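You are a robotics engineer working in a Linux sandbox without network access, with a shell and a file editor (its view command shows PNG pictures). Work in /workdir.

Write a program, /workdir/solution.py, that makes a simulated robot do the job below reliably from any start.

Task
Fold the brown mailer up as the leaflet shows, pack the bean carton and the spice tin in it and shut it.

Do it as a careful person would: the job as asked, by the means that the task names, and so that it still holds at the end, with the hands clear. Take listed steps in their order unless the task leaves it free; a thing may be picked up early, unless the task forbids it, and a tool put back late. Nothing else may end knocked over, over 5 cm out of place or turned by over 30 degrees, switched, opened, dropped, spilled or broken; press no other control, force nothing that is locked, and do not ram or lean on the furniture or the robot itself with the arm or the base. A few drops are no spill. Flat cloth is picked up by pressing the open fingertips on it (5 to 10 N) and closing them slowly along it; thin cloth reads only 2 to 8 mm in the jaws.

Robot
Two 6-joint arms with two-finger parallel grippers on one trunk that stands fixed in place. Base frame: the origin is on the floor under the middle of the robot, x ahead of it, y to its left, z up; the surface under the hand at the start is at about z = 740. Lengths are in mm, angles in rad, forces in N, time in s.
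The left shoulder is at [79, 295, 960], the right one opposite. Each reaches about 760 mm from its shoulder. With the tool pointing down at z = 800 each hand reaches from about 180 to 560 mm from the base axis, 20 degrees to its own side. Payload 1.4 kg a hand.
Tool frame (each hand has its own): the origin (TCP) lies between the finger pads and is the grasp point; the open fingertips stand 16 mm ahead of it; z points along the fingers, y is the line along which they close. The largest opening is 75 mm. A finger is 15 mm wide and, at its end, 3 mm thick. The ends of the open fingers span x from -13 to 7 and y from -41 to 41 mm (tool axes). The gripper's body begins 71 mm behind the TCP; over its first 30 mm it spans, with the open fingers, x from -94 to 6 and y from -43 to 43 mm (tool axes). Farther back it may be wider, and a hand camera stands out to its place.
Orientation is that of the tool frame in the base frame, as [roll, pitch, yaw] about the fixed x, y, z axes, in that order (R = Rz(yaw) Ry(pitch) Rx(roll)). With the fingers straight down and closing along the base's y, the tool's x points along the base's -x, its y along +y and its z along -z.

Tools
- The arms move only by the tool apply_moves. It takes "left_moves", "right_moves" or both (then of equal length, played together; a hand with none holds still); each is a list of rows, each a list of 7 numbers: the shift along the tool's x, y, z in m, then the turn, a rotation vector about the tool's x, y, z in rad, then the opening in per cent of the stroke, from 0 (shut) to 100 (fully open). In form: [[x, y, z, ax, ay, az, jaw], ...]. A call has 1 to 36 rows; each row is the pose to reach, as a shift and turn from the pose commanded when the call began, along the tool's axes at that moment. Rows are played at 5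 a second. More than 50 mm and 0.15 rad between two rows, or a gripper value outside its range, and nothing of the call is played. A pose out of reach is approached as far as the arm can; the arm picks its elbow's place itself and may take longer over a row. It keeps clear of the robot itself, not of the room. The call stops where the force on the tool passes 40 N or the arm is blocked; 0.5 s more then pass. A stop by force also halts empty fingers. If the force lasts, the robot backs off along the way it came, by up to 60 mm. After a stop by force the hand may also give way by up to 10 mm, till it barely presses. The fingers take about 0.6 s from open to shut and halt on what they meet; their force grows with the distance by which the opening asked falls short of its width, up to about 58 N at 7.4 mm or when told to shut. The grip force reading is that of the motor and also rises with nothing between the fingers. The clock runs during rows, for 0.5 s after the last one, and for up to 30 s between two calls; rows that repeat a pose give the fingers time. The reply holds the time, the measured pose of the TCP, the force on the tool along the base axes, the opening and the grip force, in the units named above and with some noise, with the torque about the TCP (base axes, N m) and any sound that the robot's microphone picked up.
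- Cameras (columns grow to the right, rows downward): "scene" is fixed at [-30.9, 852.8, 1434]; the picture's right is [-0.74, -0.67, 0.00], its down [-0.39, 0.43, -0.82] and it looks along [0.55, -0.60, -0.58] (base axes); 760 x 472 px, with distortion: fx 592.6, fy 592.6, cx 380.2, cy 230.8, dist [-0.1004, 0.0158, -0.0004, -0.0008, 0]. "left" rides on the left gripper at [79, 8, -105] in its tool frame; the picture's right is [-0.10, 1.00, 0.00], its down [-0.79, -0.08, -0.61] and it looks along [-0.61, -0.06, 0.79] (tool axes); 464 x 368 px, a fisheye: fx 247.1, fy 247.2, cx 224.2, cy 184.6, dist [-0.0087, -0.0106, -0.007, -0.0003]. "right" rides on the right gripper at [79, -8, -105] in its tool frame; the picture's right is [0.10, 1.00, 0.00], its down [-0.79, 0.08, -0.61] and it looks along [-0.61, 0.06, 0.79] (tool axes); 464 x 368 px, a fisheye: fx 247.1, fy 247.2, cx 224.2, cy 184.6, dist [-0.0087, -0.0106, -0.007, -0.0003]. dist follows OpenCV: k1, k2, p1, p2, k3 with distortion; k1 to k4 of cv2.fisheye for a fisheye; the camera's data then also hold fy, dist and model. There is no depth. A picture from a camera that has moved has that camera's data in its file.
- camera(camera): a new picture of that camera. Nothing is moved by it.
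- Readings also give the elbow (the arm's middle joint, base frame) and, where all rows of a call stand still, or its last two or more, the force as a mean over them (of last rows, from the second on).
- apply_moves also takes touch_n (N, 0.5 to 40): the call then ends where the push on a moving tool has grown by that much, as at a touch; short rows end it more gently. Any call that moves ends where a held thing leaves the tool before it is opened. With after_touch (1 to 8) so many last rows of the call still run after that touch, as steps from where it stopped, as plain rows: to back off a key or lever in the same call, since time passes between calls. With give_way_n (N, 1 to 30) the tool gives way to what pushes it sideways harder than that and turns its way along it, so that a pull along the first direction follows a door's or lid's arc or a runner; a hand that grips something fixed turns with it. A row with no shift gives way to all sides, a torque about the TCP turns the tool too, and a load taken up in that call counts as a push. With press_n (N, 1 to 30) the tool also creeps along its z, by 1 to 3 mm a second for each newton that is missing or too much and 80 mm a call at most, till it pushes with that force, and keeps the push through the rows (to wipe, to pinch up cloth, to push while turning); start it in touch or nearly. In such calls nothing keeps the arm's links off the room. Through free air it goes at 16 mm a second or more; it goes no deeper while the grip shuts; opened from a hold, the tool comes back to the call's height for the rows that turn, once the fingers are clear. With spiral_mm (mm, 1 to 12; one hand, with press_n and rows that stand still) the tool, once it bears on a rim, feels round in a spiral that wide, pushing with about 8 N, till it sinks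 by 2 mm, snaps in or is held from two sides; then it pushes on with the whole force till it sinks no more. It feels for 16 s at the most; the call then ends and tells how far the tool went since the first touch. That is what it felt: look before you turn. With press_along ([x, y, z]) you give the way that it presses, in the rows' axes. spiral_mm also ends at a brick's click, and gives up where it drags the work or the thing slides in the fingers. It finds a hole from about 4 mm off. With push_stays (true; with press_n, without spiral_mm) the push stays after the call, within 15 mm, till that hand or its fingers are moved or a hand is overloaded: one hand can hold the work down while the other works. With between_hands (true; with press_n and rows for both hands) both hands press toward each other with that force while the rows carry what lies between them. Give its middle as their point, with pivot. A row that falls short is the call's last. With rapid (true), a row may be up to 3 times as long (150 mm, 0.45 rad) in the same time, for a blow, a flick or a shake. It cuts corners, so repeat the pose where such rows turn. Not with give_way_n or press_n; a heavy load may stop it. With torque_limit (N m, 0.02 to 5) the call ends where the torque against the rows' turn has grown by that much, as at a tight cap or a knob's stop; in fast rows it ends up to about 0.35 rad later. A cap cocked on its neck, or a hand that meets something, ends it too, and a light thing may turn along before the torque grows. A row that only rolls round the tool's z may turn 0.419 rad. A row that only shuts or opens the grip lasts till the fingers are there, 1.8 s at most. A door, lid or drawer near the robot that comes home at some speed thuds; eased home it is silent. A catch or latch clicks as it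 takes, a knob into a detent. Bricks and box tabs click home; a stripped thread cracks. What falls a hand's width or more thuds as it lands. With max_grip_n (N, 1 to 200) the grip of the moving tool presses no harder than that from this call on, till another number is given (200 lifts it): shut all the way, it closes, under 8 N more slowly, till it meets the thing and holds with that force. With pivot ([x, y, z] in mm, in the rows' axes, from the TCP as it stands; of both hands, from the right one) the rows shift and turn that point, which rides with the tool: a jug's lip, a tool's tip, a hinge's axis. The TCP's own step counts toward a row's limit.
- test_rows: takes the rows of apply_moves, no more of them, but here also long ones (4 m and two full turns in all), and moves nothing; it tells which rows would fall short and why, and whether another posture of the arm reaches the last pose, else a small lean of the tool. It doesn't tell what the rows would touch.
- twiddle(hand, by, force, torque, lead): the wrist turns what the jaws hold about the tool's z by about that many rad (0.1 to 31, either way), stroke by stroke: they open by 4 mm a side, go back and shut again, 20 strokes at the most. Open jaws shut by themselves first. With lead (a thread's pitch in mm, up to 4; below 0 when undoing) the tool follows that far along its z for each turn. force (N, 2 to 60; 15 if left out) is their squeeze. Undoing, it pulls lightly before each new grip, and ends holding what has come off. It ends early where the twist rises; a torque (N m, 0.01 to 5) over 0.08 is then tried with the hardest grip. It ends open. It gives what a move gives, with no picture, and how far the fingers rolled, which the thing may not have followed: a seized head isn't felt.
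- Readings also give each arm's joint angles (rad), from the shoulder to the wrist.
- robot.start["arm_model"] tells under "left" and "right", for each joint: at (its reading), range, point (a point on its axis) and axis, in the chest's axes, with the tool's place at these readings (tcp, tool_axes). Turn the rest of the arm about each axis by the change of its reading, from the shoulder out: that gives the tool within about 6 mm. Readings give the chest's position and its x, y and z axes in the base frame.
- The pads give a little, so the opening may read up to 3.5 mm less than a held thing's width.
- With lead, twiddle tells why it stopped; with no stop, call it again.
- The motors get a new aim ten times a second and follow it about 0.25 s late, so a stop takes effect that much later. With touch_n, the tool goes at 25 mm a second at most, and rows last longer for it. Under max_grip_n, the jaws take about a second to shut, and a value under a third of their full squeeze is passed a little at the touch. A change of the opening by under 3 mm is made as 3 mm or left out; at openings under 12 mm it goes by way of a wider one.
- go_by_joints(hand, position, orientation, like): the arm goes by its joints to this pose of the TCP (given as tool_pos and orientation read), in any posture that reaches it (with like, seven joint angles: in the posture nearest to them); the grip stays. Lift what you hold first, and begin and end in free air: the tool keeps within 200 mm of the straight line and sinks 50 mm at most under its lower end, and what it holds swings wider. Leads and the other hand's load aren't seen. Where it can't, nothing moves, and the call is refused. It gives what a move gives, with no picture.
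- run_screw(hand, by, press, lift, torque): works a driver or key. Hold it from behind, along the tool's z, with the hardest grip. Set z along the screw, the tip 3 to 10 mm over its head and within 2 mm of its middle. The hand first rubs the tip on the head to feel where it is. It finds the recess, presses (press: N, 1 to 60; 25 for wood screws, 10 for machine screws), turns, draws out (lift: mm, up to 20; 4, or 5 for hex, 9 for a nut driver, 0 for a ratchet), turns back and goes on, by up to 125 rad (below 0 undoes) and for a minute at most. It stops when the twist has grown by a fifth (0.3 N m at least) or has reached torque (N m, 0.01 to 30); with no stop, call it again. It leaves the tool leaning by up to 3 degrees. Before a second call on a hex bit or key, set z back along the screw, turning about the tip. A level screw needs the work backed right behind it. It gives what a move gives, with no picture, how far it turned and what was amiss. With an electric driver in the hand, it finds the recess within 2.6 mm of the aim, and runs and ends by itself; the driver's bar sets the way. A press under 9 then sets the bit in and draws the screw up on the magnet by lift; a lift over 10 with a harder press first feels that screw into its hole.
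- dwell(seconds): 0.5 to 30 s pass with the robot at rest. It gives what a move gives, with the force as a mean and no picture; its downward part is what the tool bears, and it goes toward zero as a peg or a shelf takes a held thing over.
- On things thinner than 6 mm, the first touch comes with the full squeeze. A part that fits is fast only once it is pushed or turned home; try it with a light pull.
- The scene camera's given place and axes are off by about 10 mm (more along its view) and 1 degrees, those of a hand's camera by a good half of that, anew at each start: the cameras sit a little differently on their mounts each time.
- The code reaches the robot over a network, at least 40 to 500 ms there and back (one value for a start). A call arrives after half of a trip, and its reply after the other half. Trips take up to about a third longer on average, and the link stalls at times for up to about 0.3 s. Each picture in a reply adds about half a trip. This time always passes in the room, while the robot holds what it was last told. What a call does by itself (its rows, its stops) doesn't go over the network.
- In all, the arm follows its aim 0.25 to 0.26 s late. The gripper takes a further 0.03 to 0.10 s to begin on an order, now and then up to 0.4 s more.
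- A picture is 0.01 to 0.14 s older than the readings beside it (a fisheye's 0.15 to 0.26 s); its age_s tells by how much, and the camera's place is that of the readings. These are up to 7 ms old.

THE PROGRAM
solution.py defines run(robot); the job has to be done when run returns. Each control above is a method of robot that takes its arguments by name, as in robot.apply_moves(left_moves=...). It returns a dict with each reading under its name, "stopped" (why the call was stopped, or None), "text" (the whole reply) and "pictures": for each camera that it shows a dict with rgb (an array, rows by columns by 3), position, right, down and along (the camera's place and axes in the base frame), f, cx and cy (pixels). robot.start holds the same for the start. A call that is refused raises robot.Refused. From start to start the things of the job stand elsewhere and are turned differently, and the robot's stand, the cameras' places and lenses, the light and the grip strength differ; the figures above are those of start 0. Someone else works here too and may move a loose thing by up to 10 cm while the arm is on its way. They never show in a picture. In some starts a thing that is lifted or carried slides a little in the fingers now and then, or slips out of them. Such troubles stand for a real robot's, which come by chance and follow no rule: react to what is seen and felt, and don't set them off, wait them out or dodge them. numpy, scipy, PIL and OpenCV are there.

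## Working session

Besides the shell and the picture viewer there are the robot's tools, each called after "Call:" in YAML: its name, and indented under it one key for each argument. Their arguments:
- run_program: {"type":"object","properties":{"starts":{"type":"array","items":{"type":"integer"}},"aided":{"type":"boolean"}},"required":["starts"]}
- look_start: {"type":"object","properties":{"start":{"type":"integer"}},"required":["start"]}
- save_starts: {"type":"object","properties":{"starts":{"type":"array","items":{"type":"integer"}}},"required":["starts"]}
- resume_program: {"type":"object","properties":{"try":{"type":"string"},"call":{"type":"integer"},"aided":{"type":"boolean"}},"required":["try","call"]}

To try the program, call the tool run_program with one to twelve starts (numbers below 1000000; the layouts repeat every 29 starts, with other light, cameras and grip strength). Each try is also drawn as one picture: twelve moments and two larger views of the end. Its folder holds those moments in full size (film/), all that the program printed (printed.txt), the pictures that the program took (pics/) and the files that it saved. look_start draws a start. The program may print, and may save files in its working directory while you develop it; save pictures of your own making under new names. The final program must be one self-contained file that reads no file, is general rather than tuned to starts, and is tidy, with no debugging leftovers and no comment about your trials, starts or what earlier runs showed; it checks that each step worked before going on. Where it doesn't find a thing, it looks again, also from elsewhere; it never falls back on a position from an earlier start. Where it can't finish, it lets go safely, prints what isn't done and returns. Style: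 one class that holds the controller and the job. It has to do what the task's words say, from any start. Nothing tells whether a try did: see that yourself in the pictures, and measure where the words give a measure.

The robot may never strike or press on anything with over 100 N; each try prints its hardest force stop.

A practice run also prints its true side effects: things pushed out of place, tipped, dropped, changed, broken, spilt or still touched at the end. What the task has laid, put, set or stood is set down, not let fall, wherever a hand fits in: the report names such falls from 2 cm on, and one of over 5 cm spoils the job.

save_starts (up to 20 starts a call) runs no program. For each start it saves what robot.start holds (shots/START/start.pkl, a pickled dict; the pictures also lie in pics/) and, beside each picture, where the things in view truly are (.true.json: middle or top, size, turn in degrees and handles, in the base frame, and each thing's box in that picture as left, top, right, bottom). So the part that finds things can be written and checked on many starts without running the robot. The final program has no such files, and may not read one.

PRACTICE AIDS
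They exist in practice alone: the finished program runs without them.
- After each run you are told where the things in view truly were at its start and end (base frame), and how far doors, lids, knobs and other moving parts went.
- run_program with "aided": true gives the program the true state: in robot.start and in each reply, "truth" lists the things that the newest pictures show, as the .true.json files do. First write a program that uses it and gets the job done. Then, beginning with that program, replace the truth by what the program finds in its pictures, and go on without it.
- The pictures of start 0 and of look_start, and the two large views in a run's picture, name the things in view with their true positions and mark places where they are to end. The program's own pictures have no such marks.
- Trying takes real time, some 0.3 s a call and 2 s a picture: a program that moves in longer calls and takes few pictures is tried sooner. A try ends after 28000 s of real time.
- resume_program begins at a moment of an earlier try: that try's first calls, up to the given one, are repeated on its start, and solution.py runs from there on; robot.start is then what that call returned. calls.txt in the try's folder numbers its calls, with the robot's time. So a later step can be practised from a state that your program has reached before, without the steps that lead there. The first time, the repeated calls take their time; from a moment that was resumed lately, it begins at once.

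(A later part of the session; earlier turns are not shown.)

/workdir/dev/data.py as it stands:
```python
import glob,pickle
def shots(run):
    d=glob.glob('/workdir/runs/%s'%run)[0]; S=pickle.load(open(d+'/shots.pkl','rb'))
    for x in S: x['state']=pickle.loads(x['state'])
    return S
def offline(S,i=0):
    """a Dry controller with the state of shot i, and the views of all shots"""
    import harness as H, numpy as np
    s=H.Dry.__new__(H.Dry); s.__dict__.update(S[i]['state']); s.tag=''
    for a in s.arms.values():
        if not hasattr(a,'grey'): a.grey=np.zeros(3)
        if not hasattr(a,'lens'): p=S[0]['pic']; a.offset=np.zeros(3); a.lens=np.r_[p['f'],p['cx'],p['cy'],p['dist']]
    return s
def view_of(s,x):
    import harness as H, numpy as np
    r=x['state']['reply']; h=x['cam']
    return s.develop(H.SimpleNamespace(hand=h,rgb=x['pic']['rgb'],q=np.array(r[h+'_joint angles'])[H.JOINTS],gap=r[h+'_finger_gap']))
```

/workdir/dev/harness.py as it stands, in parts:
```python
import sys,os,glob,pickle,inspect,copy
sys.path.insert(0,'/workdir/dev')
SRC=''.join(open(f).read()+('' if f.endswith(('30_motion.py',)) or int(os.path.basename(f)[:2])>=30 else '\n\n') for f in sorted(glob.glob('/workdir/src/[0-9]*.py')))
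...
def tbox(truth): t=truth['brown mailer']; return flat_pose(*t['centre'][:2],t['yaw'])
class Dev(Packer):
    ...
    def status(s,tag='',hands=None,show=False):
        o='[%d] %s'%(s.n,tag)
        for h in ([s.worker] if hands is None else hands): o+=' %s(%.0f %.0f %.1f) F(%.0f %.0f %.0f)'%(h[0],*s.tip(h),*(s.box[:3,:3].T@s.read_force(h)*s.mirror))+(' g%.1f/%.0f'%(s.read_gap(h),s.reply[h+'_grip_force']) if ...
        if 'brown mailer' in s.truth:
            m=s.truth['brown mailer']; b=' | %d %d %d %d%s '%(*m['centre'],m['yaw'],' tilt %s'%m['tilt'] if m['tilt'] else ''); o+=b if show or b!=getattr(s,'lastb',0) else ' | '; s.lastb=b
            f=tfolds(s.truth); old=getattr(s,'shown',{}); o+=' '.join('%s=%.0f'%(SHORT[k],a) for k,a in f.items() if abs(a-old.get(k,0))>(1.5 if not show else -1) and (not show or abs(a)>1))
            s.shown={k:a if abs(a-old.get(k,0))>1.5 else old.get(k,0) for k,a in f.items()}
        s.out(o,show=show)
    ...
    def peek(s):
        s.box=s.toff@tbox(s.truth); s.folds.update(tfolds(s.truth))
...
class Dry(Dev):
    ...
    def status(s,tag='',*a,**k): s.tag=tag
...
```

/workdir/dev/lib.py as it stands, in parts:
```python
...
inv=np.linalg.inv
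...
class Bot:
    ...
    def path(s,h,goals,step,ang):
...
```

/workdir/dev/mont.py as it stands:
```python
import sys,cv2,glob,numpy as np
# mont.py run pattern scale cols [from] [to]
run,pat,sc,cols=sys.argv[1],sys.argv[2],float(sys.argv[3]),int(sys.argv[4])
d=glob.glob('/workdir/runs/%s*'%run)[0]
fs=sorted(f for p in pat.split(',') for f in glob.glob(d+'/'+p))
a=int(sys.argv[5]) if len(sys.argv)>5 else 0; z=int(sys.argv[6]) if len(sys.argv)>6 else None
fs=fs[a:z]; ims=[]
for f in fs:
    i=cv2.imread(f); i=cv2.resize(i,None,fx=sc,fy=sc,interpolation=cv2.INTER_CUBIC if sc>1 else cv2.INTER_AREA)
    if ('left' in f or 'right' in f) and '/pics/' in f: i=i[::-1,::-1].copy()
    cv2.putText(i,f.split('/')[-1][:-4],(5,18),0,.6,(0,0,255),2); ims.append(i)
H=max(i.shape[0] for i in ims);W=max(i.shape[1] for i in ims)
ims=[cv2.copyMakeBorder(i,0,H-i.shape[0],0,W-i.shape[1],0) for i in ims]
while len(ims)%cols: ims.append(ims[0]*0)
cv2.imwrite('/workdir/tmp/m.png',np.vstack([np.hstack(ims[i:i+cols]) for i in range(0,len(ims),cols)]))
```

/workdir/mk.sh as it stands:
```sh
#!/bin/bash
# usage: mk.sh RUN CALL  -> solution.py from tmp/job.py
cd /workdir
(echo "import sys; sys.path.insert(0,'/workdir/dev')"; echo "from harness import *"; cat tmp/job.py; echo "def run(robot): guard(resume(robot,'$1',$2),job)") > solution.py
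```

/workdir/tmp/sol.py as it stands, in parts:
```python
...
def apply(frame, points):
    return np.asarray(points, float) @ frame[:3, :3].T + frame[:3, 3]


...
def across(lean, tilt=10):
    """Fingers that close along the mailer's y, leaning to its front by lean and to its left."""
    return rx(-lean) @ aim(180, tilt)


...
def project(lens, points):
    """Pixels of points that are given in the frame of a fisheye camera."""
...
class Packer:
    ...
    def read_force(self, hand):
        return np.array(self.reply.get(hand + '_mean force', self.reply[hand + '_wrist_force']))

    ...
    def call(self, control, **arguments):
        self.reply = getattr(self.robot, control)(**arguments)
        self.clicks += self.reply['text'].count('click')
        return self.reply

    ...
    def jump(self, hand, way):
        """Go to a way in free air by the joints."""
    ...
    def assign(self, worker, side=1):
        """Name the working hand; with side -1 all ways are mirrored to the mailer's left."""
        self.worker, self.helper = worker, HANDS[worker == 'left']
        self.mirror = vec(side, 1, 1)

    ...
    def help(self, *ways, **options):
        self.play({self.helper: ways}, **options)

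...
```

Call:
resume_program:
  try: "107_start13"
  call: 153
  aided: true

```text
start 13: the program ran to its end; ended at 265 s after 36 calls; force stops 0; side effects: sampler front is still touched; picture: runs/110_start13/film.png
truly, at the start (base frame, mm): brown mailer middle [454.0, -59.0, 741.0], turned 146.0 degrees; bean carton middle [461.0, 280.0, 751.0], turned 44.0 degrees; brown mailer inside top [451.0, -63.0, 743.0], turned 146.0 degrees; spice tin middle [470.0, -418.0, 749.0], turned -92.0 degrees; brown mailer right inner wall middle [278.0, 58.0, 741.0], turned to 0.0 degrees (shut 90.0, open 0.0); brown mailer right wall top middle [308.0, 38.0, 741.0], turned to 0.0 degrees (shut 90.0, open 0.0); brown mailer right outer wall middle [339.0, 17.0, 741.0], turned to -0.0 degrees (shut 90.0, open 0.0); brown mailer right back ear middle [295.0, -67.0, 741.0], turned to 0.0 degrees (shut 90.0, open 0.0); brown mailer right front ear middle [400.0, 90.0, 741.0], turned to -0.0 degrees (shut 90.0, open 0.0); brown mailer right lid wing middle [250.0, -152.0, 741.0], turned to 0.0 degrees (shut 90.0, open 0.0); brown mailer tuck flap middle [298.0, -292.0, 741.0], turned to -0.0 degrees (shut 90.0, open 0.0); brown mailer back wall middle [400.0, -139.0, 741.0], turned to -0.0 degrees (shut 90.0, open 0.0); brown mailer front wall middle [507.0, 20.0, 741.0], turned to 0.0 degrees (shut 90.0, open 0.0); brown mailer lid middle [348.0, -217.0, 741.0], turned to -0.0 degrees (shut 90.0, open 0.0); brown mailer left lid wing middle [446.0, -283.0, 741.0], turned to 0.0 degrees (shut 90.0, open 0.0); brown mailer left outer wall middle [568.0, -136.0, 741.0], turned to 0.0 degrees (shut 90.0, open 0.0)
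truly, at the end (base frame, mm): brown mailer middle [394.0, -40.0, 755.0], turned 179.0 degrees; bean carton middle [560.0, 378.0, 751.0], turned -47.0 degrees; brown mailer inside top [394.0, -44.0, 756.0], turned 179.0 degrees; spice tin middle [527.0, -436.0, 749.0], turned -121.0 degrees; brown mailer front wall middle [396.0, 54.0, 769.0], turned to 6.4 degrees (shut 90.0, open 0.0); brown mailer tuck flap middle [395.0, -291.0, 850.0], turned to 1.3 degrees (shut 90.0, open 0.0); brown mailer lid middle [394.0, -217.0, 799.0], turned to 19.7 degrees (shut 90.0, open 0.0); brown mailer right front ear middle [269.0, 55.0, 775.0], turned to 0.1 degrees (shut 90.0, open 0.0); brown mailer left front ear middle [523.0, 51.0, 763.0], turned to 0.0 degrees (shut 90.0, open 0.0); brown mailer right lid wing middle [276.0, -215.0, 805.0], turned to -0.0 degrees (shut 90.0, open 0.0); brown mailer left lid wing middle [511.0, -218.0, 793.0], turned to 1.1 degrees (shut 90.0, open 0.0); brown mailer back wall middle [393.0, -134.0, 756.0], turned to 21.1 degrees (shut 90.0, open 0.0); brown mailer right outer wall middle [257.0, -38.0, 762.0], turned to 0.3 degrees (shut 90.0, open 0.0); brown mailer left outer wall middle [531.0, -42.0, 749.0], turned to 2.0 degrees (shut 90.0, open 0.0); brown mailer right wall top middle [219.0, -38.0, 764.0], turned to -1.6 degrees (shut 90.0, open 0.0); brown mailer left wall top middle [569.0, -43.0, 749.0], turned to 0.1 degrees (shut 90.0, open 0.0)
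truly, parts that move: brown mailer right inner wall turns from 90 (shut) to 0 (open) degrees: 0 at the start, 0 to 0 on the way, 0 at the end; brown mailer right wall top turns from 90 (shut) to 0 (open) degrees: 0 at the start, -1.6 to 0 on the way, -1.6 at the end; brown mailer right outer wall turns from 90 (shut) to 0 (open) degrees: -0 at the start, -0.9 to 1.6 on the way, 0.3 at the end; brown mailer right back ear turns from 90 (shut) to 0 (open) degrees: 0 at the start, 0 to 0 on the way, 0 at the end; brown mailer right front ear turns from 90 (shut) to 0 (open) degrees: -0 at the start, -0 to 0.1 on the way, 0.1 at the end; brown mailer right lid wing turns from 90 (shut) to 0 (open) degrees: 0 at the start, 0 to 0 on the way, -0 at the end; brown mailer tuck flap turns from 90 (shut) to 0 (open) degrees: -0 at the start, -0 to 1.4 on the way, 1.3 at the end; brown mailer back wall turns from 90 (shut) to 0 (open) degrees: -0 at the start, -0 to 59.4 on the way, 21.1 at the end
 tuck=1 back=16 lid=37 wingL=1
[160] 192 106 r(5 192 108.2) F(3 5 4) | 397 -43 741 179 innerR=-1 topR=-1 tuck=1 back=6 lid=52 wingL=1
[161] 170 74 r(2 172 71.0) F(1 3 0) | 397 -43 741 179 innerR=-1 topR=-1 tuck=1 back=11 lid=43 wingL=1
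[162] 153 48 r(2 154 45.2) F(1 4 2) | 397 -43 742 179 innerR=-1 topR=-1 tuck=1 back=12 lid=40 wingL=1
[163] 139 24 r(1 140 22.7) F(1 1 2) | 397 -42 741 179 innerR=-1 topR=-1 back=10 lid=38 wingL=1
[164] 124 9 r(2 125 8.1) F(1 4 1) | 397 -41 741 179 innerR=-1 topR=-1 back=11 lid=40 wingL=1
[165] 20 r(1 122 15.3) F(2 5 -0) | 397 -41 742 179 innerR=-1 topR=-1 back=16 lid=35 wingL=1
[166] 30 r(1 117 27.8) F(-0 6 -6) | 397 -41 742 179 innerR=-1 topR=-1 back=25 lid=23 wingL=1
[167] 45 r(1 107 40.5) F(-1 5 -4) | 397 -41 743 179 tilt 1 innerR=-1 topR=-1 back=36 front=1 lid=20 wingL=1
[168] 65 r(1 90 55.4) F(-2 3 -5) | 397 -41 743 179 tilt 1 innerR=-1 topR=-1 back=59 front=1 lid=20 wingL=1
[169]  r(0 241 24.6) F(1 -2 2) | 397 -41 741 179 innerR=-1 topR=-1 back=22 front=1 lid=20 wingL=1
[179]  r(4 89 4.7) F(-1 2 2) | 397 -42 742 178 innerR=-1 topR=-1 tuck=1 back=34 lid=27 wingL=1
[180] 8 r(2 80 29.7) F(-1 1 -4) | 397 -41 749 178 tilt 7 innerR=-1 topR=-1 outerR=1 tuck=1 back=34 front=7 lid=22 wingL=1 outerL=1
[181] 16 r(2 76 47.0) F(-2 2 -5) | 397 -40 756 178 tilt 13 innerR=-1 topR=-1 outerR=1 tuck=1 back=33 front=13 lid=21 wingL=1 outerL=1
[182] 24 r(2 69 64.2) F(-1 0 -5) | 397 -38 763 178 tilt 20 innerR=-1 topR=-1 outerR=1 tuck=1 back=33 front=20 lid=21 wingL=1 outerL=1
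[183] 32 r(1 59 80.3) F(0 4 -3) | 397 -35 770 178 tilt 27 innerR=-1 topR=-1 tuck=1 back=34 front=27 lid=21 wingL=1 outerL=1
[184] 40 r(2 48 95.7) F(-0 4 -3) | 397 -31 777 178 tilt 35 innerR=-1 topR=-1 tuck=1 back=35 front=34 lid=21 wingL=1
[185] 25 r(2 72 67.4) F(-0 1 0) | 397 -38 764 178 tilt 22 innerR=-1 topR=-1 tuck=1 back=29 front=21 lid=21 wingL=1
[186] 10 r(2 85 31.5) F(1 0 3) | 397 -41 753 178 tilt 11 innerR=-1 topR=-1 outerR=2 tuck=1 back=29 front=11 lid=21 wingL=1 outerL=2
[187] 0 r(2 89 5.6) F(1 -1 2) | 397 -41 750 178 tilt 8 innerR=-1 topR=-1 outerR=2 tuck=1 back=26 front=8 lid=21 wingL=1 outerL=2
[188]  r(-1 242 23.4) F(1 0 2) | 397 -42 748 178 tilt 6 innerR=-1 topR=-2 outerR=2 tuck=1 back=23 front=6 lid=21 wingL=1 outerL=2
[189]  r(5 240 24.9) F(1 -1 2) | 396 -41 755 179 tilt 7 innerR=-1 topR=-2 tuck=1 back=21 front=6 lid=20 wingL=1 outerL=2
[189] end | 396 -41 755 179 tilt 7 innerR=-1 topR=-2 tuck=1 back=21 front=6 lid=20 wingL=1 outerL=2
0:0 1:57 2:128
```

```bash
cd /workdir; sed -n '/^\[169\]/,$p' runs/110_start13/trace.txt | grep -v "^\[1[0-9][0-9]\] [0-9 ]" | cut -c1-170; python3 - <<'E'
import cv2
i=cv2.imread('/workdir/runs/110_start13/film.png'); print(i.shape); cv2.imwrite('/workdir/tmp/m.png',i[600:])
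E
```

```text
[169] job:12 r(0 241 24.6) F(1 -2 2) | 397 -41 741 179 back=22
[170] unpin:762 l(-2 -33 22.8) F(-2 1 -2) | 397 -41 742 179 
[171] pin:752 l(-1 -84 22.4) F(-3 0 -2) | 
   land left 2.1 [-2.  2.  6.]
[177] pin:753 l(-0 -84 0.3) F(-1 0 13) | 397 -42 742 179 
[178] pin:753 l(1 -84 -1.0) F(0 -1 17) | 
  [179] ['the right forearm leant on something, up to 6 N']
[179] job:14 r(4 89 4.7) F(-1 2 2) | 397 -42 742 178 back=34 lid=27
[180] job:17 r(2 80 29.7) F(-1 1 -4) | 397 -41 749 178 tilt 7 outerR=1 front=7 lid=22
[181] job:17 r(2 76 47.0) F(-2 2 -5) | 397 -40 756 178 tilt 13 front=13
     ! r mot-lid -7@[ 1 79 47.] r body-tuck -1@[ 1 82 34.] r wrist-tuck -18@[ 1 79 47.] r cam-wingR -10@[ 1 79 47.] r cam-lid -4@[ 1 79 47.] r mot-tuck -4@[ 1 79 47.]
[182] job:17 r(2 69 64.2) F(-1 0 -5) | 397 -38 763 178 tilt 20 front=20
     ! r cam-lid -18@[ 1 75 59.] r mot-lid -29@[ 1 72 66.] r cam-tuck -11@[ 1 72 66.] r mot-tuck -29@[ 1 72 66.] r wrist-tuck -26@[ 1 77 53.] r cam-wingR -18@[ 1 77 53.]
[183] job:17 r(1 59 80.3) F(0 4 -3) | 397 -35 770 178 tilt 27 front=27
     ! r cam-lid -13@[ 1 71 72.] r mot-lid -27@[ 1 71 72.] r cam-tuck -12@[ 1 71 72.] r mot-tuck -31@[ 1 71 72.] r wrist-tuck -17@[ 1 71 72.] r cam-wingR -6@[ 1 71 72.]
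[184] job:17 r(2 48 95.7) F(-0 4 -3) | 397 -31 777 178 tilt 35 outerR=-1 front=34
     ! r cam-lid -1@[ 1 63 89.] r mot-lid -13@[ 1 63 89.] r cam-tuck -2@[ 1 63 89.] r wrist-tuck -6@[ 1 63 89.]
[185] job:20 r(2 72 67.4) F(-0 1 0) | 397 -38 764 178 tilt 22 outerR=1 back=29 front=21
[186] job:20 r(2 85 31.5) F(1 0 3) | 397 -41 753 178 tilt 11 front=11
     ! r mot-lid -30@[ 1 80 61.] r cam-tuck -13@[ 1 80 61.] r mot-tuck -30@[ 1 80 61.] r wrist-tuck -29@[ 1 87 42.]
[187] job:20 r(2 89 5.6) F(1 -1 2) | 397 -41 750 178 tilt 8 back=26 front=8 outerL=2
     ! r cam-lid 1@[ 1 88 24.] r mot-lid -4@[ 1 88 24.] r body-tuck 3@[ 1 88 24.] r mot-tuck 1@[ 1 88 24.] r wrist-tuck -28@[ 1 88 24.] r cam-wingR -3@[ 1 88 24.]
[188] job:21 r(-1 242 23.4) F(1 0 2) | 397 -42 748 178 tilt 6 topR=-2 back=23 front=6
     ! r wrist-tuck -7@[ -0 116 16.]
[189] unpin:762 l(0 -82 29.0) F(-3 0 -2) | 396 -41 755 179 tilt 7 back=21 lid=20
[189] end | 396 -41 755 179 tilt 7 innerR=-1 topR=-2 tuck=1 back=21 front=6 lid=20 wingL=1 outerL=2
(1000, 1280, 3)
```

View /workdir/tmp/m.png

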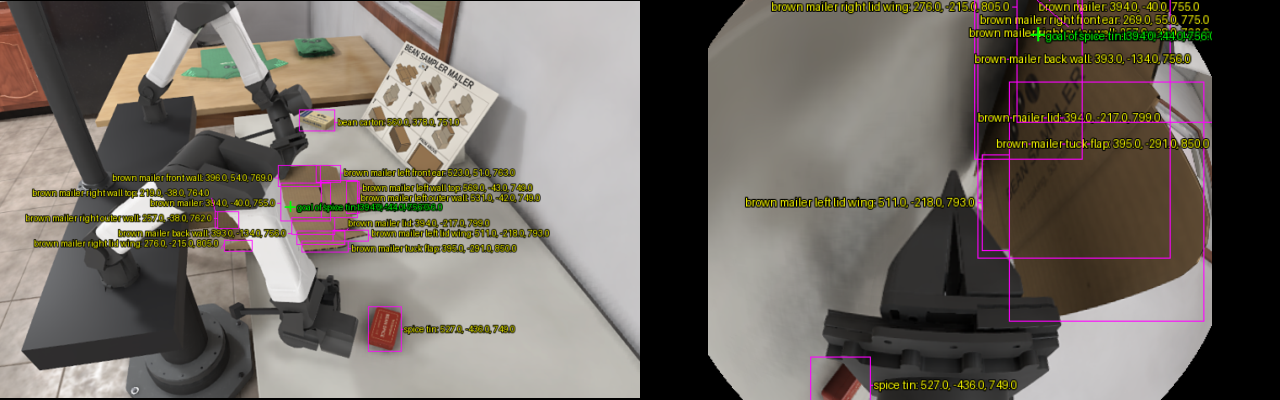

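```bash
cd /workdir/tmp; cat > ortho.py <<'E'
import sys; sys.path.insert(0,'/workdir/dev')
from harness import *
from data import *
S=shots('107_start13'); ims=[]
for x in S:
    if x['n'] in (125,128):
        s=offline(S,S.index(x)); v=view_of(s,x); B=s.toff@tbox(x['truth'])
        G=np.stack(np.meshgrid(np.arange(-260,260,.8),np.arange(140,-150,-.8)),-1); P=np.dstack([G,np.full(G.shape[:2],3.)])
        px=project(v.lens,apply(inv(v.camera)@B,P)).astype(np.float32); ims.append(cv2.remap(v.rgb[...,::-1].copy(),px[...,0],px[...,1],cv2.INTER_CUBIC))
cv2.imwrite('m.png',np.hstack(ims))
E
python3 ortho.py; cd ..; grep -n "notch\|thumb\|slit" -i dev/*.py tmp/*.py | head
```

```text
tmp/sol.py:197:NOTCHES = {'front ear': ((163, -68), (173, -79)), 'back ear': ((163, 68), (173, 79)),
tmp/sol.py:201:NOTCH_PAIRS = [((first, side), (second, -side))[::order] for side in (1, -1) for order in (1, -1)
tmp/sol.py:227:def notch_track(notch, frames):
tmp/sol.py:228:    """Where a fingertip goes that enters a notch and rides in it through the frames."""
tmp/sol.py:229:    name, side = notch
tmp/sol.py:230:    inside, outside = (vec(side * x, y, 0) for x, y in NOTCHES[name])
tmp/sol.py:955:        """Both hands' tracks and axes, in two opposite notches, for as many frames as can be."""
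tmp/sol.py:957:            pairs = [[notch_track(notch, frames[:count]) for notch in pair] for pair in NOTCH_PAIRS]
tmp/sol.py:974:        """Push the blank toward the goal between two fingertips that stand in opposite notches."""
```

View /workdir/tmp/m.png

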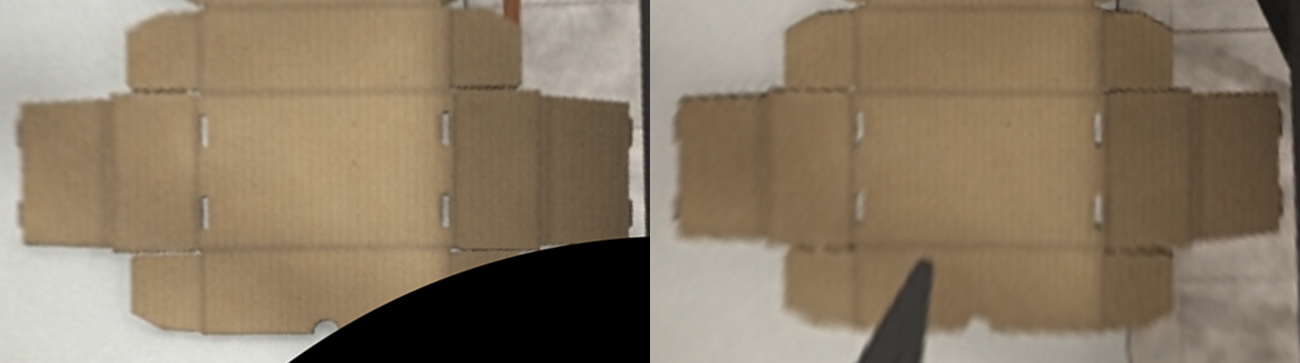

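```bash
cd /workdir; cat > tmp/job.py <<'E'
def job(s):
    s.pic('left'); s.pic('scene')
    s.call('dwell',seconds=3); s.status('dwell',['left'],show=True)
    s.help(s.way(across(-45),(0,-82,28),gap=20),hold=3); s.status('open',['left'],show=True)
    s.help(s.way(across(-45),(0,-82,45),gap=20),hold=3); s.status('up',['left'],show=True)
E
./mk.sh 110_start13 189
```

```text
(no output)
```

Call:
resume_program:
  try: "110_start13"
  call: 189
  aided: true

```text
start 13: the program ran to its end; ended at 273 s after 5 calls; force stops 0; side effects: sampler front is still touched; picture: runs/111_start13/film.png
truly, at the start (base frame, mm): brown mailer middle [454.0, -59.0, 741.0], turned 146.0 degrees; bean carton middle [461.0, 280.0, 751.0], turned 44.0 degrees; brown mailer inside top [451.0, -63.0, 743.0], turned 146.0 degrees; spice tin middle [470.0, -418.0, 749.0], turned -92.0 degrees; brown mailer right inner wall middle [278.0, 58.0, 741.0], turned to 0.0 degrees (shut 90.0, open 0.0); brown mailer right wall top middle [308.0, 38.0, 741.0], turned to 0.0 degrees (shut 90.0, open 0.0); brown mailer right outer wall middle [339.0, 17.0, 741.0], turned to -0.0 degrees (shut 90.0, open 0.0); brown mailer right back ear middle [295.0, -67.0, 741.0], turned to 0.0 degrees (shut 90.0, open 0.0); brown mailer right front ear middle [400.0, 90.0, 741.0], turned to -0.0 degrees (shut 90.0, open 0.0); brown mailer right lid wing middle [250.0, -152.0, 741.0], turned to 0.0 degrees (shut 90.0, open 0.0); brown mailer tuck flap middle [298.0, -292.0, 741.0], turned to -0.0 degrees (shut 90.0, open 0.0); brown mailer back wall middle [400.0, -139.0, 741.0], turned to -0.0 degrees (shut 90.0, open 0.0); brown mailer front wall middle [507.0, 20.0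, 741.0], turned to 0.0 degrees (shut 90.0, open 0.0); brown mailer lid middle [348.0, -217.0, 741.0], turned to -0.0 degrees (shut 90.0, open 0.0); brown mailer left lid wing middle [446.0, -283.0, 741.0], turned to 0.0 degrees (shut 90.0, open 0.0); brown mailer left outer wall middle [568.0, -136.0, 741.0], turned to 0.0 degrees (shut 90.0, open 0.0)
truly, at the end (base frame, mm): brown mailer middle [396.0, -29.0, 761.0], turned -179.0 degrees; bean carton middle [560.0, 378.0, 751.0], turned -47.0 degrees; brown mailer inside top [396.0, -34.0, 762.0], turned -179.0 degrees; spice tin middle [527.0, -436.0, 749.0], turned -121.0 degrees; brown mailer front wall middle [396.0, 65.0, 774.0], turned to 6.3 degrees (shut 90.0, open 0.0); brown mailer tuck flap middle [407.0, -282.0, 853.0], turned to 1.3 degrees (shut 90.0, open 0.0); brown mailer lid middle [402.0, -207.0, 803.0], turned to 19.0 degrees (shut 90.0, open 0.0); brown mailer right front ear middle [269.0, 62.0, 785.0], turned to 0.1 degrees (shut 90.0, open 0.0); brown mailer left front ear middle [523.0, 65.0, 763.0], turned to 0.0 degrees (shut 90.0, open 0.0); brown mailer right lid wing middle [285.0, -208.0, 814.0], turned to -0.0 degrees (shut 90.0, open 0.0); brown mailer left lid wing middle [519.0, -206.0, 794.0], turned to 1.1 degrees (shut 90.0, open 0.0); brown mailer right outer wall middle [259.0, -31.0, 773.0], turned to -0.1 degrees (shut 90.0, open 0.0); brown mailer left outer wall middle [533.0, -28.0, 750.0], turned to 2.6 degrees (shut 90.0, open 0.0); brown mailer back wall middle [397.0, -124.0, 763.0], turned to 20.0 degrees (shut 90.0, open 0.0); brown mailer right wall top middle [222.0, -31.0, 776.0], turned to -1.5 degrees (shut 90.0, open 0.0); brown mailer left wall top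 middle [570.0, -28.0, 748.0], turned to 0.9 degrees (shut 90.0, open 0.0)
truly, parts that move: brown mailer right inner wall turns from 90 (shut) to 0 (open) degrees: 0 at the start, 0 to 0 on the way, 0 at the end; brown mailer right wall top turns from 90 (shut) to 0 (open) degrees: 0 at the start, -1.6 to 0 on the way, -1.5 at the end; brown mailer right outer wall turns from 90 (shut) to 0 (open) degrees: -0 at the start, -0.9 to 1.6 on the way, -0.1 at the end; brown mailer right back ear turns from 90 (shut) to 0 (open) degrees: 0 at the start, 0 to 0 on the way, 0 at the end; brown mailer right front ear turns from 90 (shut) to 0 (open) degrees: -0 at the start, -0 to 0.1 on the way, 0.1 at the end; brown mailer right lid wing turns from 90 (shut) to 0 (open) degrees: 0 at the start, 0 to 0 on the way, -0 at the end; brown mailer tuck flap turns from 90 (shut) to 0 (open) degrees: -0 at the start, -0 to 1.4 on the way, 1.3 at the end; brown mailer back wall turns from 90 (shut) to 0 (open) degrees: -0 at the start, -0 to 59.4 on the way, 20 at the end
[192] dwell l(3 -83 28.7) F(-2 1 -2) | 393 -40 755 179 tilt 7 innerR=-1 topR=-2 tuck=1 back=21 front=6 lid=20 wingL=1 outerL=2
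[193] open l(3 -84 26.1) F(-0 -0 -2) g20.1/1 | 395 -30 752 -180 tilt 4 innerR=-1 topR=-2 tuck=1 back=20 front=6 lid=19 wingL=1 outerL=3
[194] up l(2 -85 42.0) F(-0 -0 -2) g20.1/0 | 396 -29 761 -179 tilt 8 innerR=-1 topR=-2 tuck=1 back=20 front=6 lid=19 wingL=1 outerL=3
[194] end | 396 -29 761 -179 tilt 8 innerR=-1 topR=-2 tuck=1 back=20 front=6 lid=19 wingL=1 outerL=3
0:0 1:57 2:128
```

```bash
cd /workdir; ls runs/111*/pics; python3 dev/mont.py 111 'pics/*left.png,pics/*scene.png' 1.2 2 -2
```

```text
226_left.json
226_left.png
227_scene.json
227_scene.png
```

View /workdir/tmp/m.png

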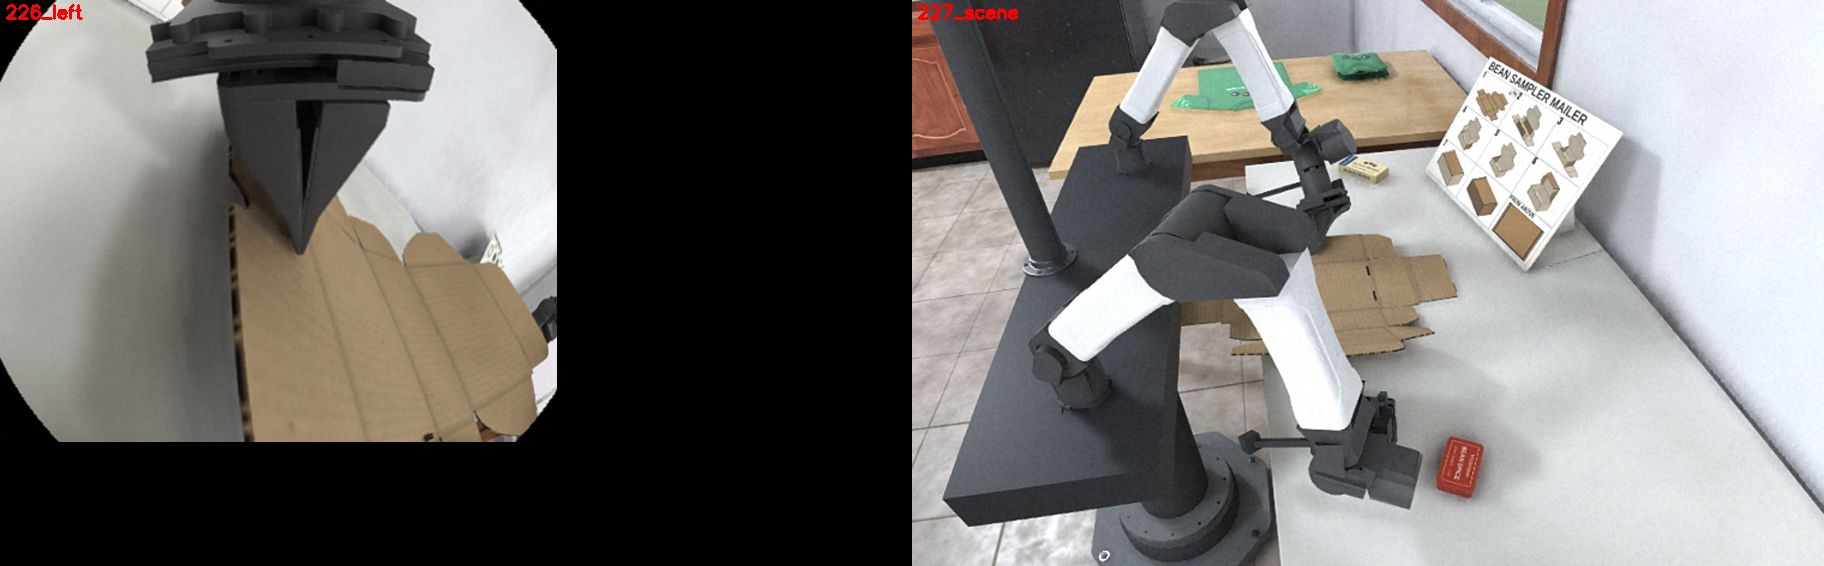

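```bash
cd /workdir; cat > tmp/job.py <<'E'
def job(s):
    s.peek(); s.assign('right',1); s.clear=False; h='left'
    s.jump(h,s.way(across(0,15),(0,-100,60)))
    for lean,spots in ((0,((-150,0,4),(-20,3,4),(-78,3,4))),(-45,((-150,0,4),(-20,3,4),(-78,3,3)))):
        axes=across(lean,15)
        for y,z,n in spots:
            s.help(s.way(axes,(20,y,20),gap=0),s.way(axes,(20,y,z+5)),hold=1); o=[]
            for d in (1,0,-1,-2,-3.5,-5,-7,-9,-11,-13)[:2*n+2]:
                s.help(s.way(axes,(20,y,z+d)),step=2,hold=2); f=s.read_force(h)[2]; o.append('%.1f/%.0f'%(s.tip(h)[2],f))
                if f>5.5*n: break
            s.help(s.way(axes,(20,y,z+2)),s.way(axes,(20,y,20)),hold=1)
            print(lean,y,*o,'|',s.truth['brown mailer']['centre'][2])
E
./mk.sh 107_start13 128
```

```text
(no output)
```

Call:
resume_program:
  try: "107_start13"
  call: 128
  aided: true

```text
start 13: the program ran to its end; ended at 264 s after 68 calls; force stops 0; side effects: none; picture: runs/112_start13/film.png
truly, at the start (base frame, mm): brown mailer middle [454.0, -59.0, 741.0], turned 146.0 degrees; bean carton middle [461.0, 280.0, 751.0], turned 44.0 degrees; brown mailer inside top [451.0, -63.0, 743.0], turned 146.0 degrees; spice tin middle [470.0, -418.0, 749.0], turned -92.0 degrees; brown mailer right inner wall middle [278.0, 58.0, 741.0], turned to 0.0 degrees (shut 90.0, open 0.0); brown mailer right wall top middle [308.0, 38.0, 741.0], turned to 0.0 degrees (shut 90.0, open 0.0); brown mailer right outer wall middle [339.0, 17.0, 741.0], turned to -0.0 degrees (shut 90.0, open 0.0); brown mailer right back ear middle [295.0, -67.0, 741.0], turned to 0.0 degrees (shut 90.0, open 0.0); brown mailer right front ear middle [400.0, 90.0, 741.0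], turned to -0.0 degrees (shut 90.0, open 0.0); brown mailer right lid wing middle [250.0, -152.0, 741.0], turned to 0.0 degrees (shut 90.0, open 0.0); brown mailer tuck flap middle [298.0, -292.0, 741.0], turned to -0.0 degrees (shut 90.0, open 0.0); brown mailer back wall middle [400.0, -139.0, 741.0], turned to -0.0 degrees (shut 90.0, open 0.0); brown mailer front wall middle [507.0, 20.0, 741.0], turned to 0.0 degrees (shut 90.0, open 0.0); brown mailer lid middle [348.0, -217.0, 741.0], turned to -0.0 degrees (shut 90.0, open 0.0); brown mailer left lid wing middle [446.0, -283.0, 741.0], turned to 0.0 degrees (shut 90.0, open 0.0); brown mailer left outer wall middle [568.0, -136.0, 741.0], turned to 0.0 degrees (shut 90.0, open 0.0)
truly, at the end (base frame, mm): brown mailer middle [397.0, -44.0, 742.0], turned 178.0 degrees; bean carton middle [560.0, 378.0, 751.0], turned -47.0 degrees; brown mailer inside top [397.0, -48.0, 743.0], turned 178.0 degrees; spice tin middle [527.0, -436.0, 749.0], turned -121.0 degrees; brown mailer front wall middle [399.0, 52.0, 742.0], turned to 0.0 degrees (shut 90.0, open 0.0); brown mailer right front ear middle [272.0, 54.0, 742.0], turned to 0.0 degrees (shut 90.0, open 0.0); brown mailer right outer wall middle [259.0, -40.0, 742.0], turned to -0.0 degrees (shut 90.0, open 0.0); brown mailer left front ear middle [527.0, 47.0, 742.0], turned to 0.0 degrees (shut 90.0, open 0.0); brown mailer right wall top middle [222.0, -39.0, 741.0], turned to -1.3 degrees (shut 90.0, open 0.0); brown mailer back wall middle [394.0, -139.0, 742.0], turned to -0.0 degrees (shut 90.0, open 0.0); brown mailer left outer wall middle [534.0, -47.0, 742.0], turned to 0.0 degrees (shut 90.0, open 0.0); brown mailer right inner wall middle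 [185.0, -37.0, 740.0], turned to -1.3 degrees (shut 90.0, open 0.0); brown mailer right back ear middle [267.0, -134.0, 742.0], turned to 0.0 degrees (shut 90.0, open 0.0); brown mailer left wall top middle [572.0, -49.0, 742.0], turned to 0.1 degrees (shut 90.0, open 0.0); brown mailer left back ear middle [521.0, -141.0, 742.0], turned to 0.7 degrees (shut 90.0, open 0.0); brown mailer left inner wall middle [608.0, -50.0, 742.0], turned to 0.1 degrees (shut 90.0, open 0.0)
truly, parts that move: brown mailer right inner wall turns from 90 (shut) to 0 (open) degrees: 0 at the start, -1.3 to 0 on the way, -1.3 at the end; brown mailer right wall top turns from 90 (shut) to 0 (open) degrees: 0 at the start, -1.3 to 0 on the way, -1.3 at the end; brown mailer right outer wall turns from 90 (shut) to 0 (open) degrees: -0 at the start, -2.9 to -0 on the way, -0 at the end; brown mailer right back ear turns from 90 (shut) to 0 (open) degrees: 0 at the start, -0.2 to 0 on the way, 0 at the end; brown mailer right front ear turns from 90 (shut) to 0 (open) degrees: -0 at the start, -3.1 to 0.1 on the way, 0 at the end; brown mailer right lid wing turns from 90 (shut) to 0 (open) degrees: 0 at the start, 0 to 0 on the way, -0 at the end; brown mailer tuck flap turns from 90 (shut) to 0 (open) degrees: -0 at the start, -0 to 1.2 on the way, 1.2 at the end; brown mailer back wall turns from 90 (shut) to 0 (open) degrees: -0 at the start, -0.4 to -0 on the way, -0 at the end
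0 -150 -0.6/2 -1.0/3 -1.1/5 -1.1/8 -1.8/11 -1.8/15 -2.5/20 -3.2/27 | 742.0
0 -20 2.4/3 2.9/5 2.5/6 2.0/8 2.0/10 1.2/12 1.2/15 1.2/19 1.0/22 -0.3/25 | 741.0
0 -78 3.1/1 2.7/3 2.7/4 2.7/5 1.2/10 1.2/13 0.4/15 0.4/20 -0.7/25 | 742.0
-45 -150 0.1/1 -0.1/3 -0.1/3 0.2/6 -0.6/8 -0.5/10 -0.9/13 -1.3/15 -1.4/17 -2.1/19 | 742.0
-45 -20 4.0/2 4.0/2 3.9/3 3.3/4 3.3/6 2.7/7 2.6/8 2.0/8 1.6/9 1.5/10 | 742.0
-45 -78 3.3/2 3.8/2 3.4/3 3.1/3 2.6/5 3.0/6 2.0/7 1.7/8 | 742.0
[196] end | 397 -44 742 178 innerR=-1 topR=-1 tuck=1 wingL=1
0:0 1:57 2:128
```

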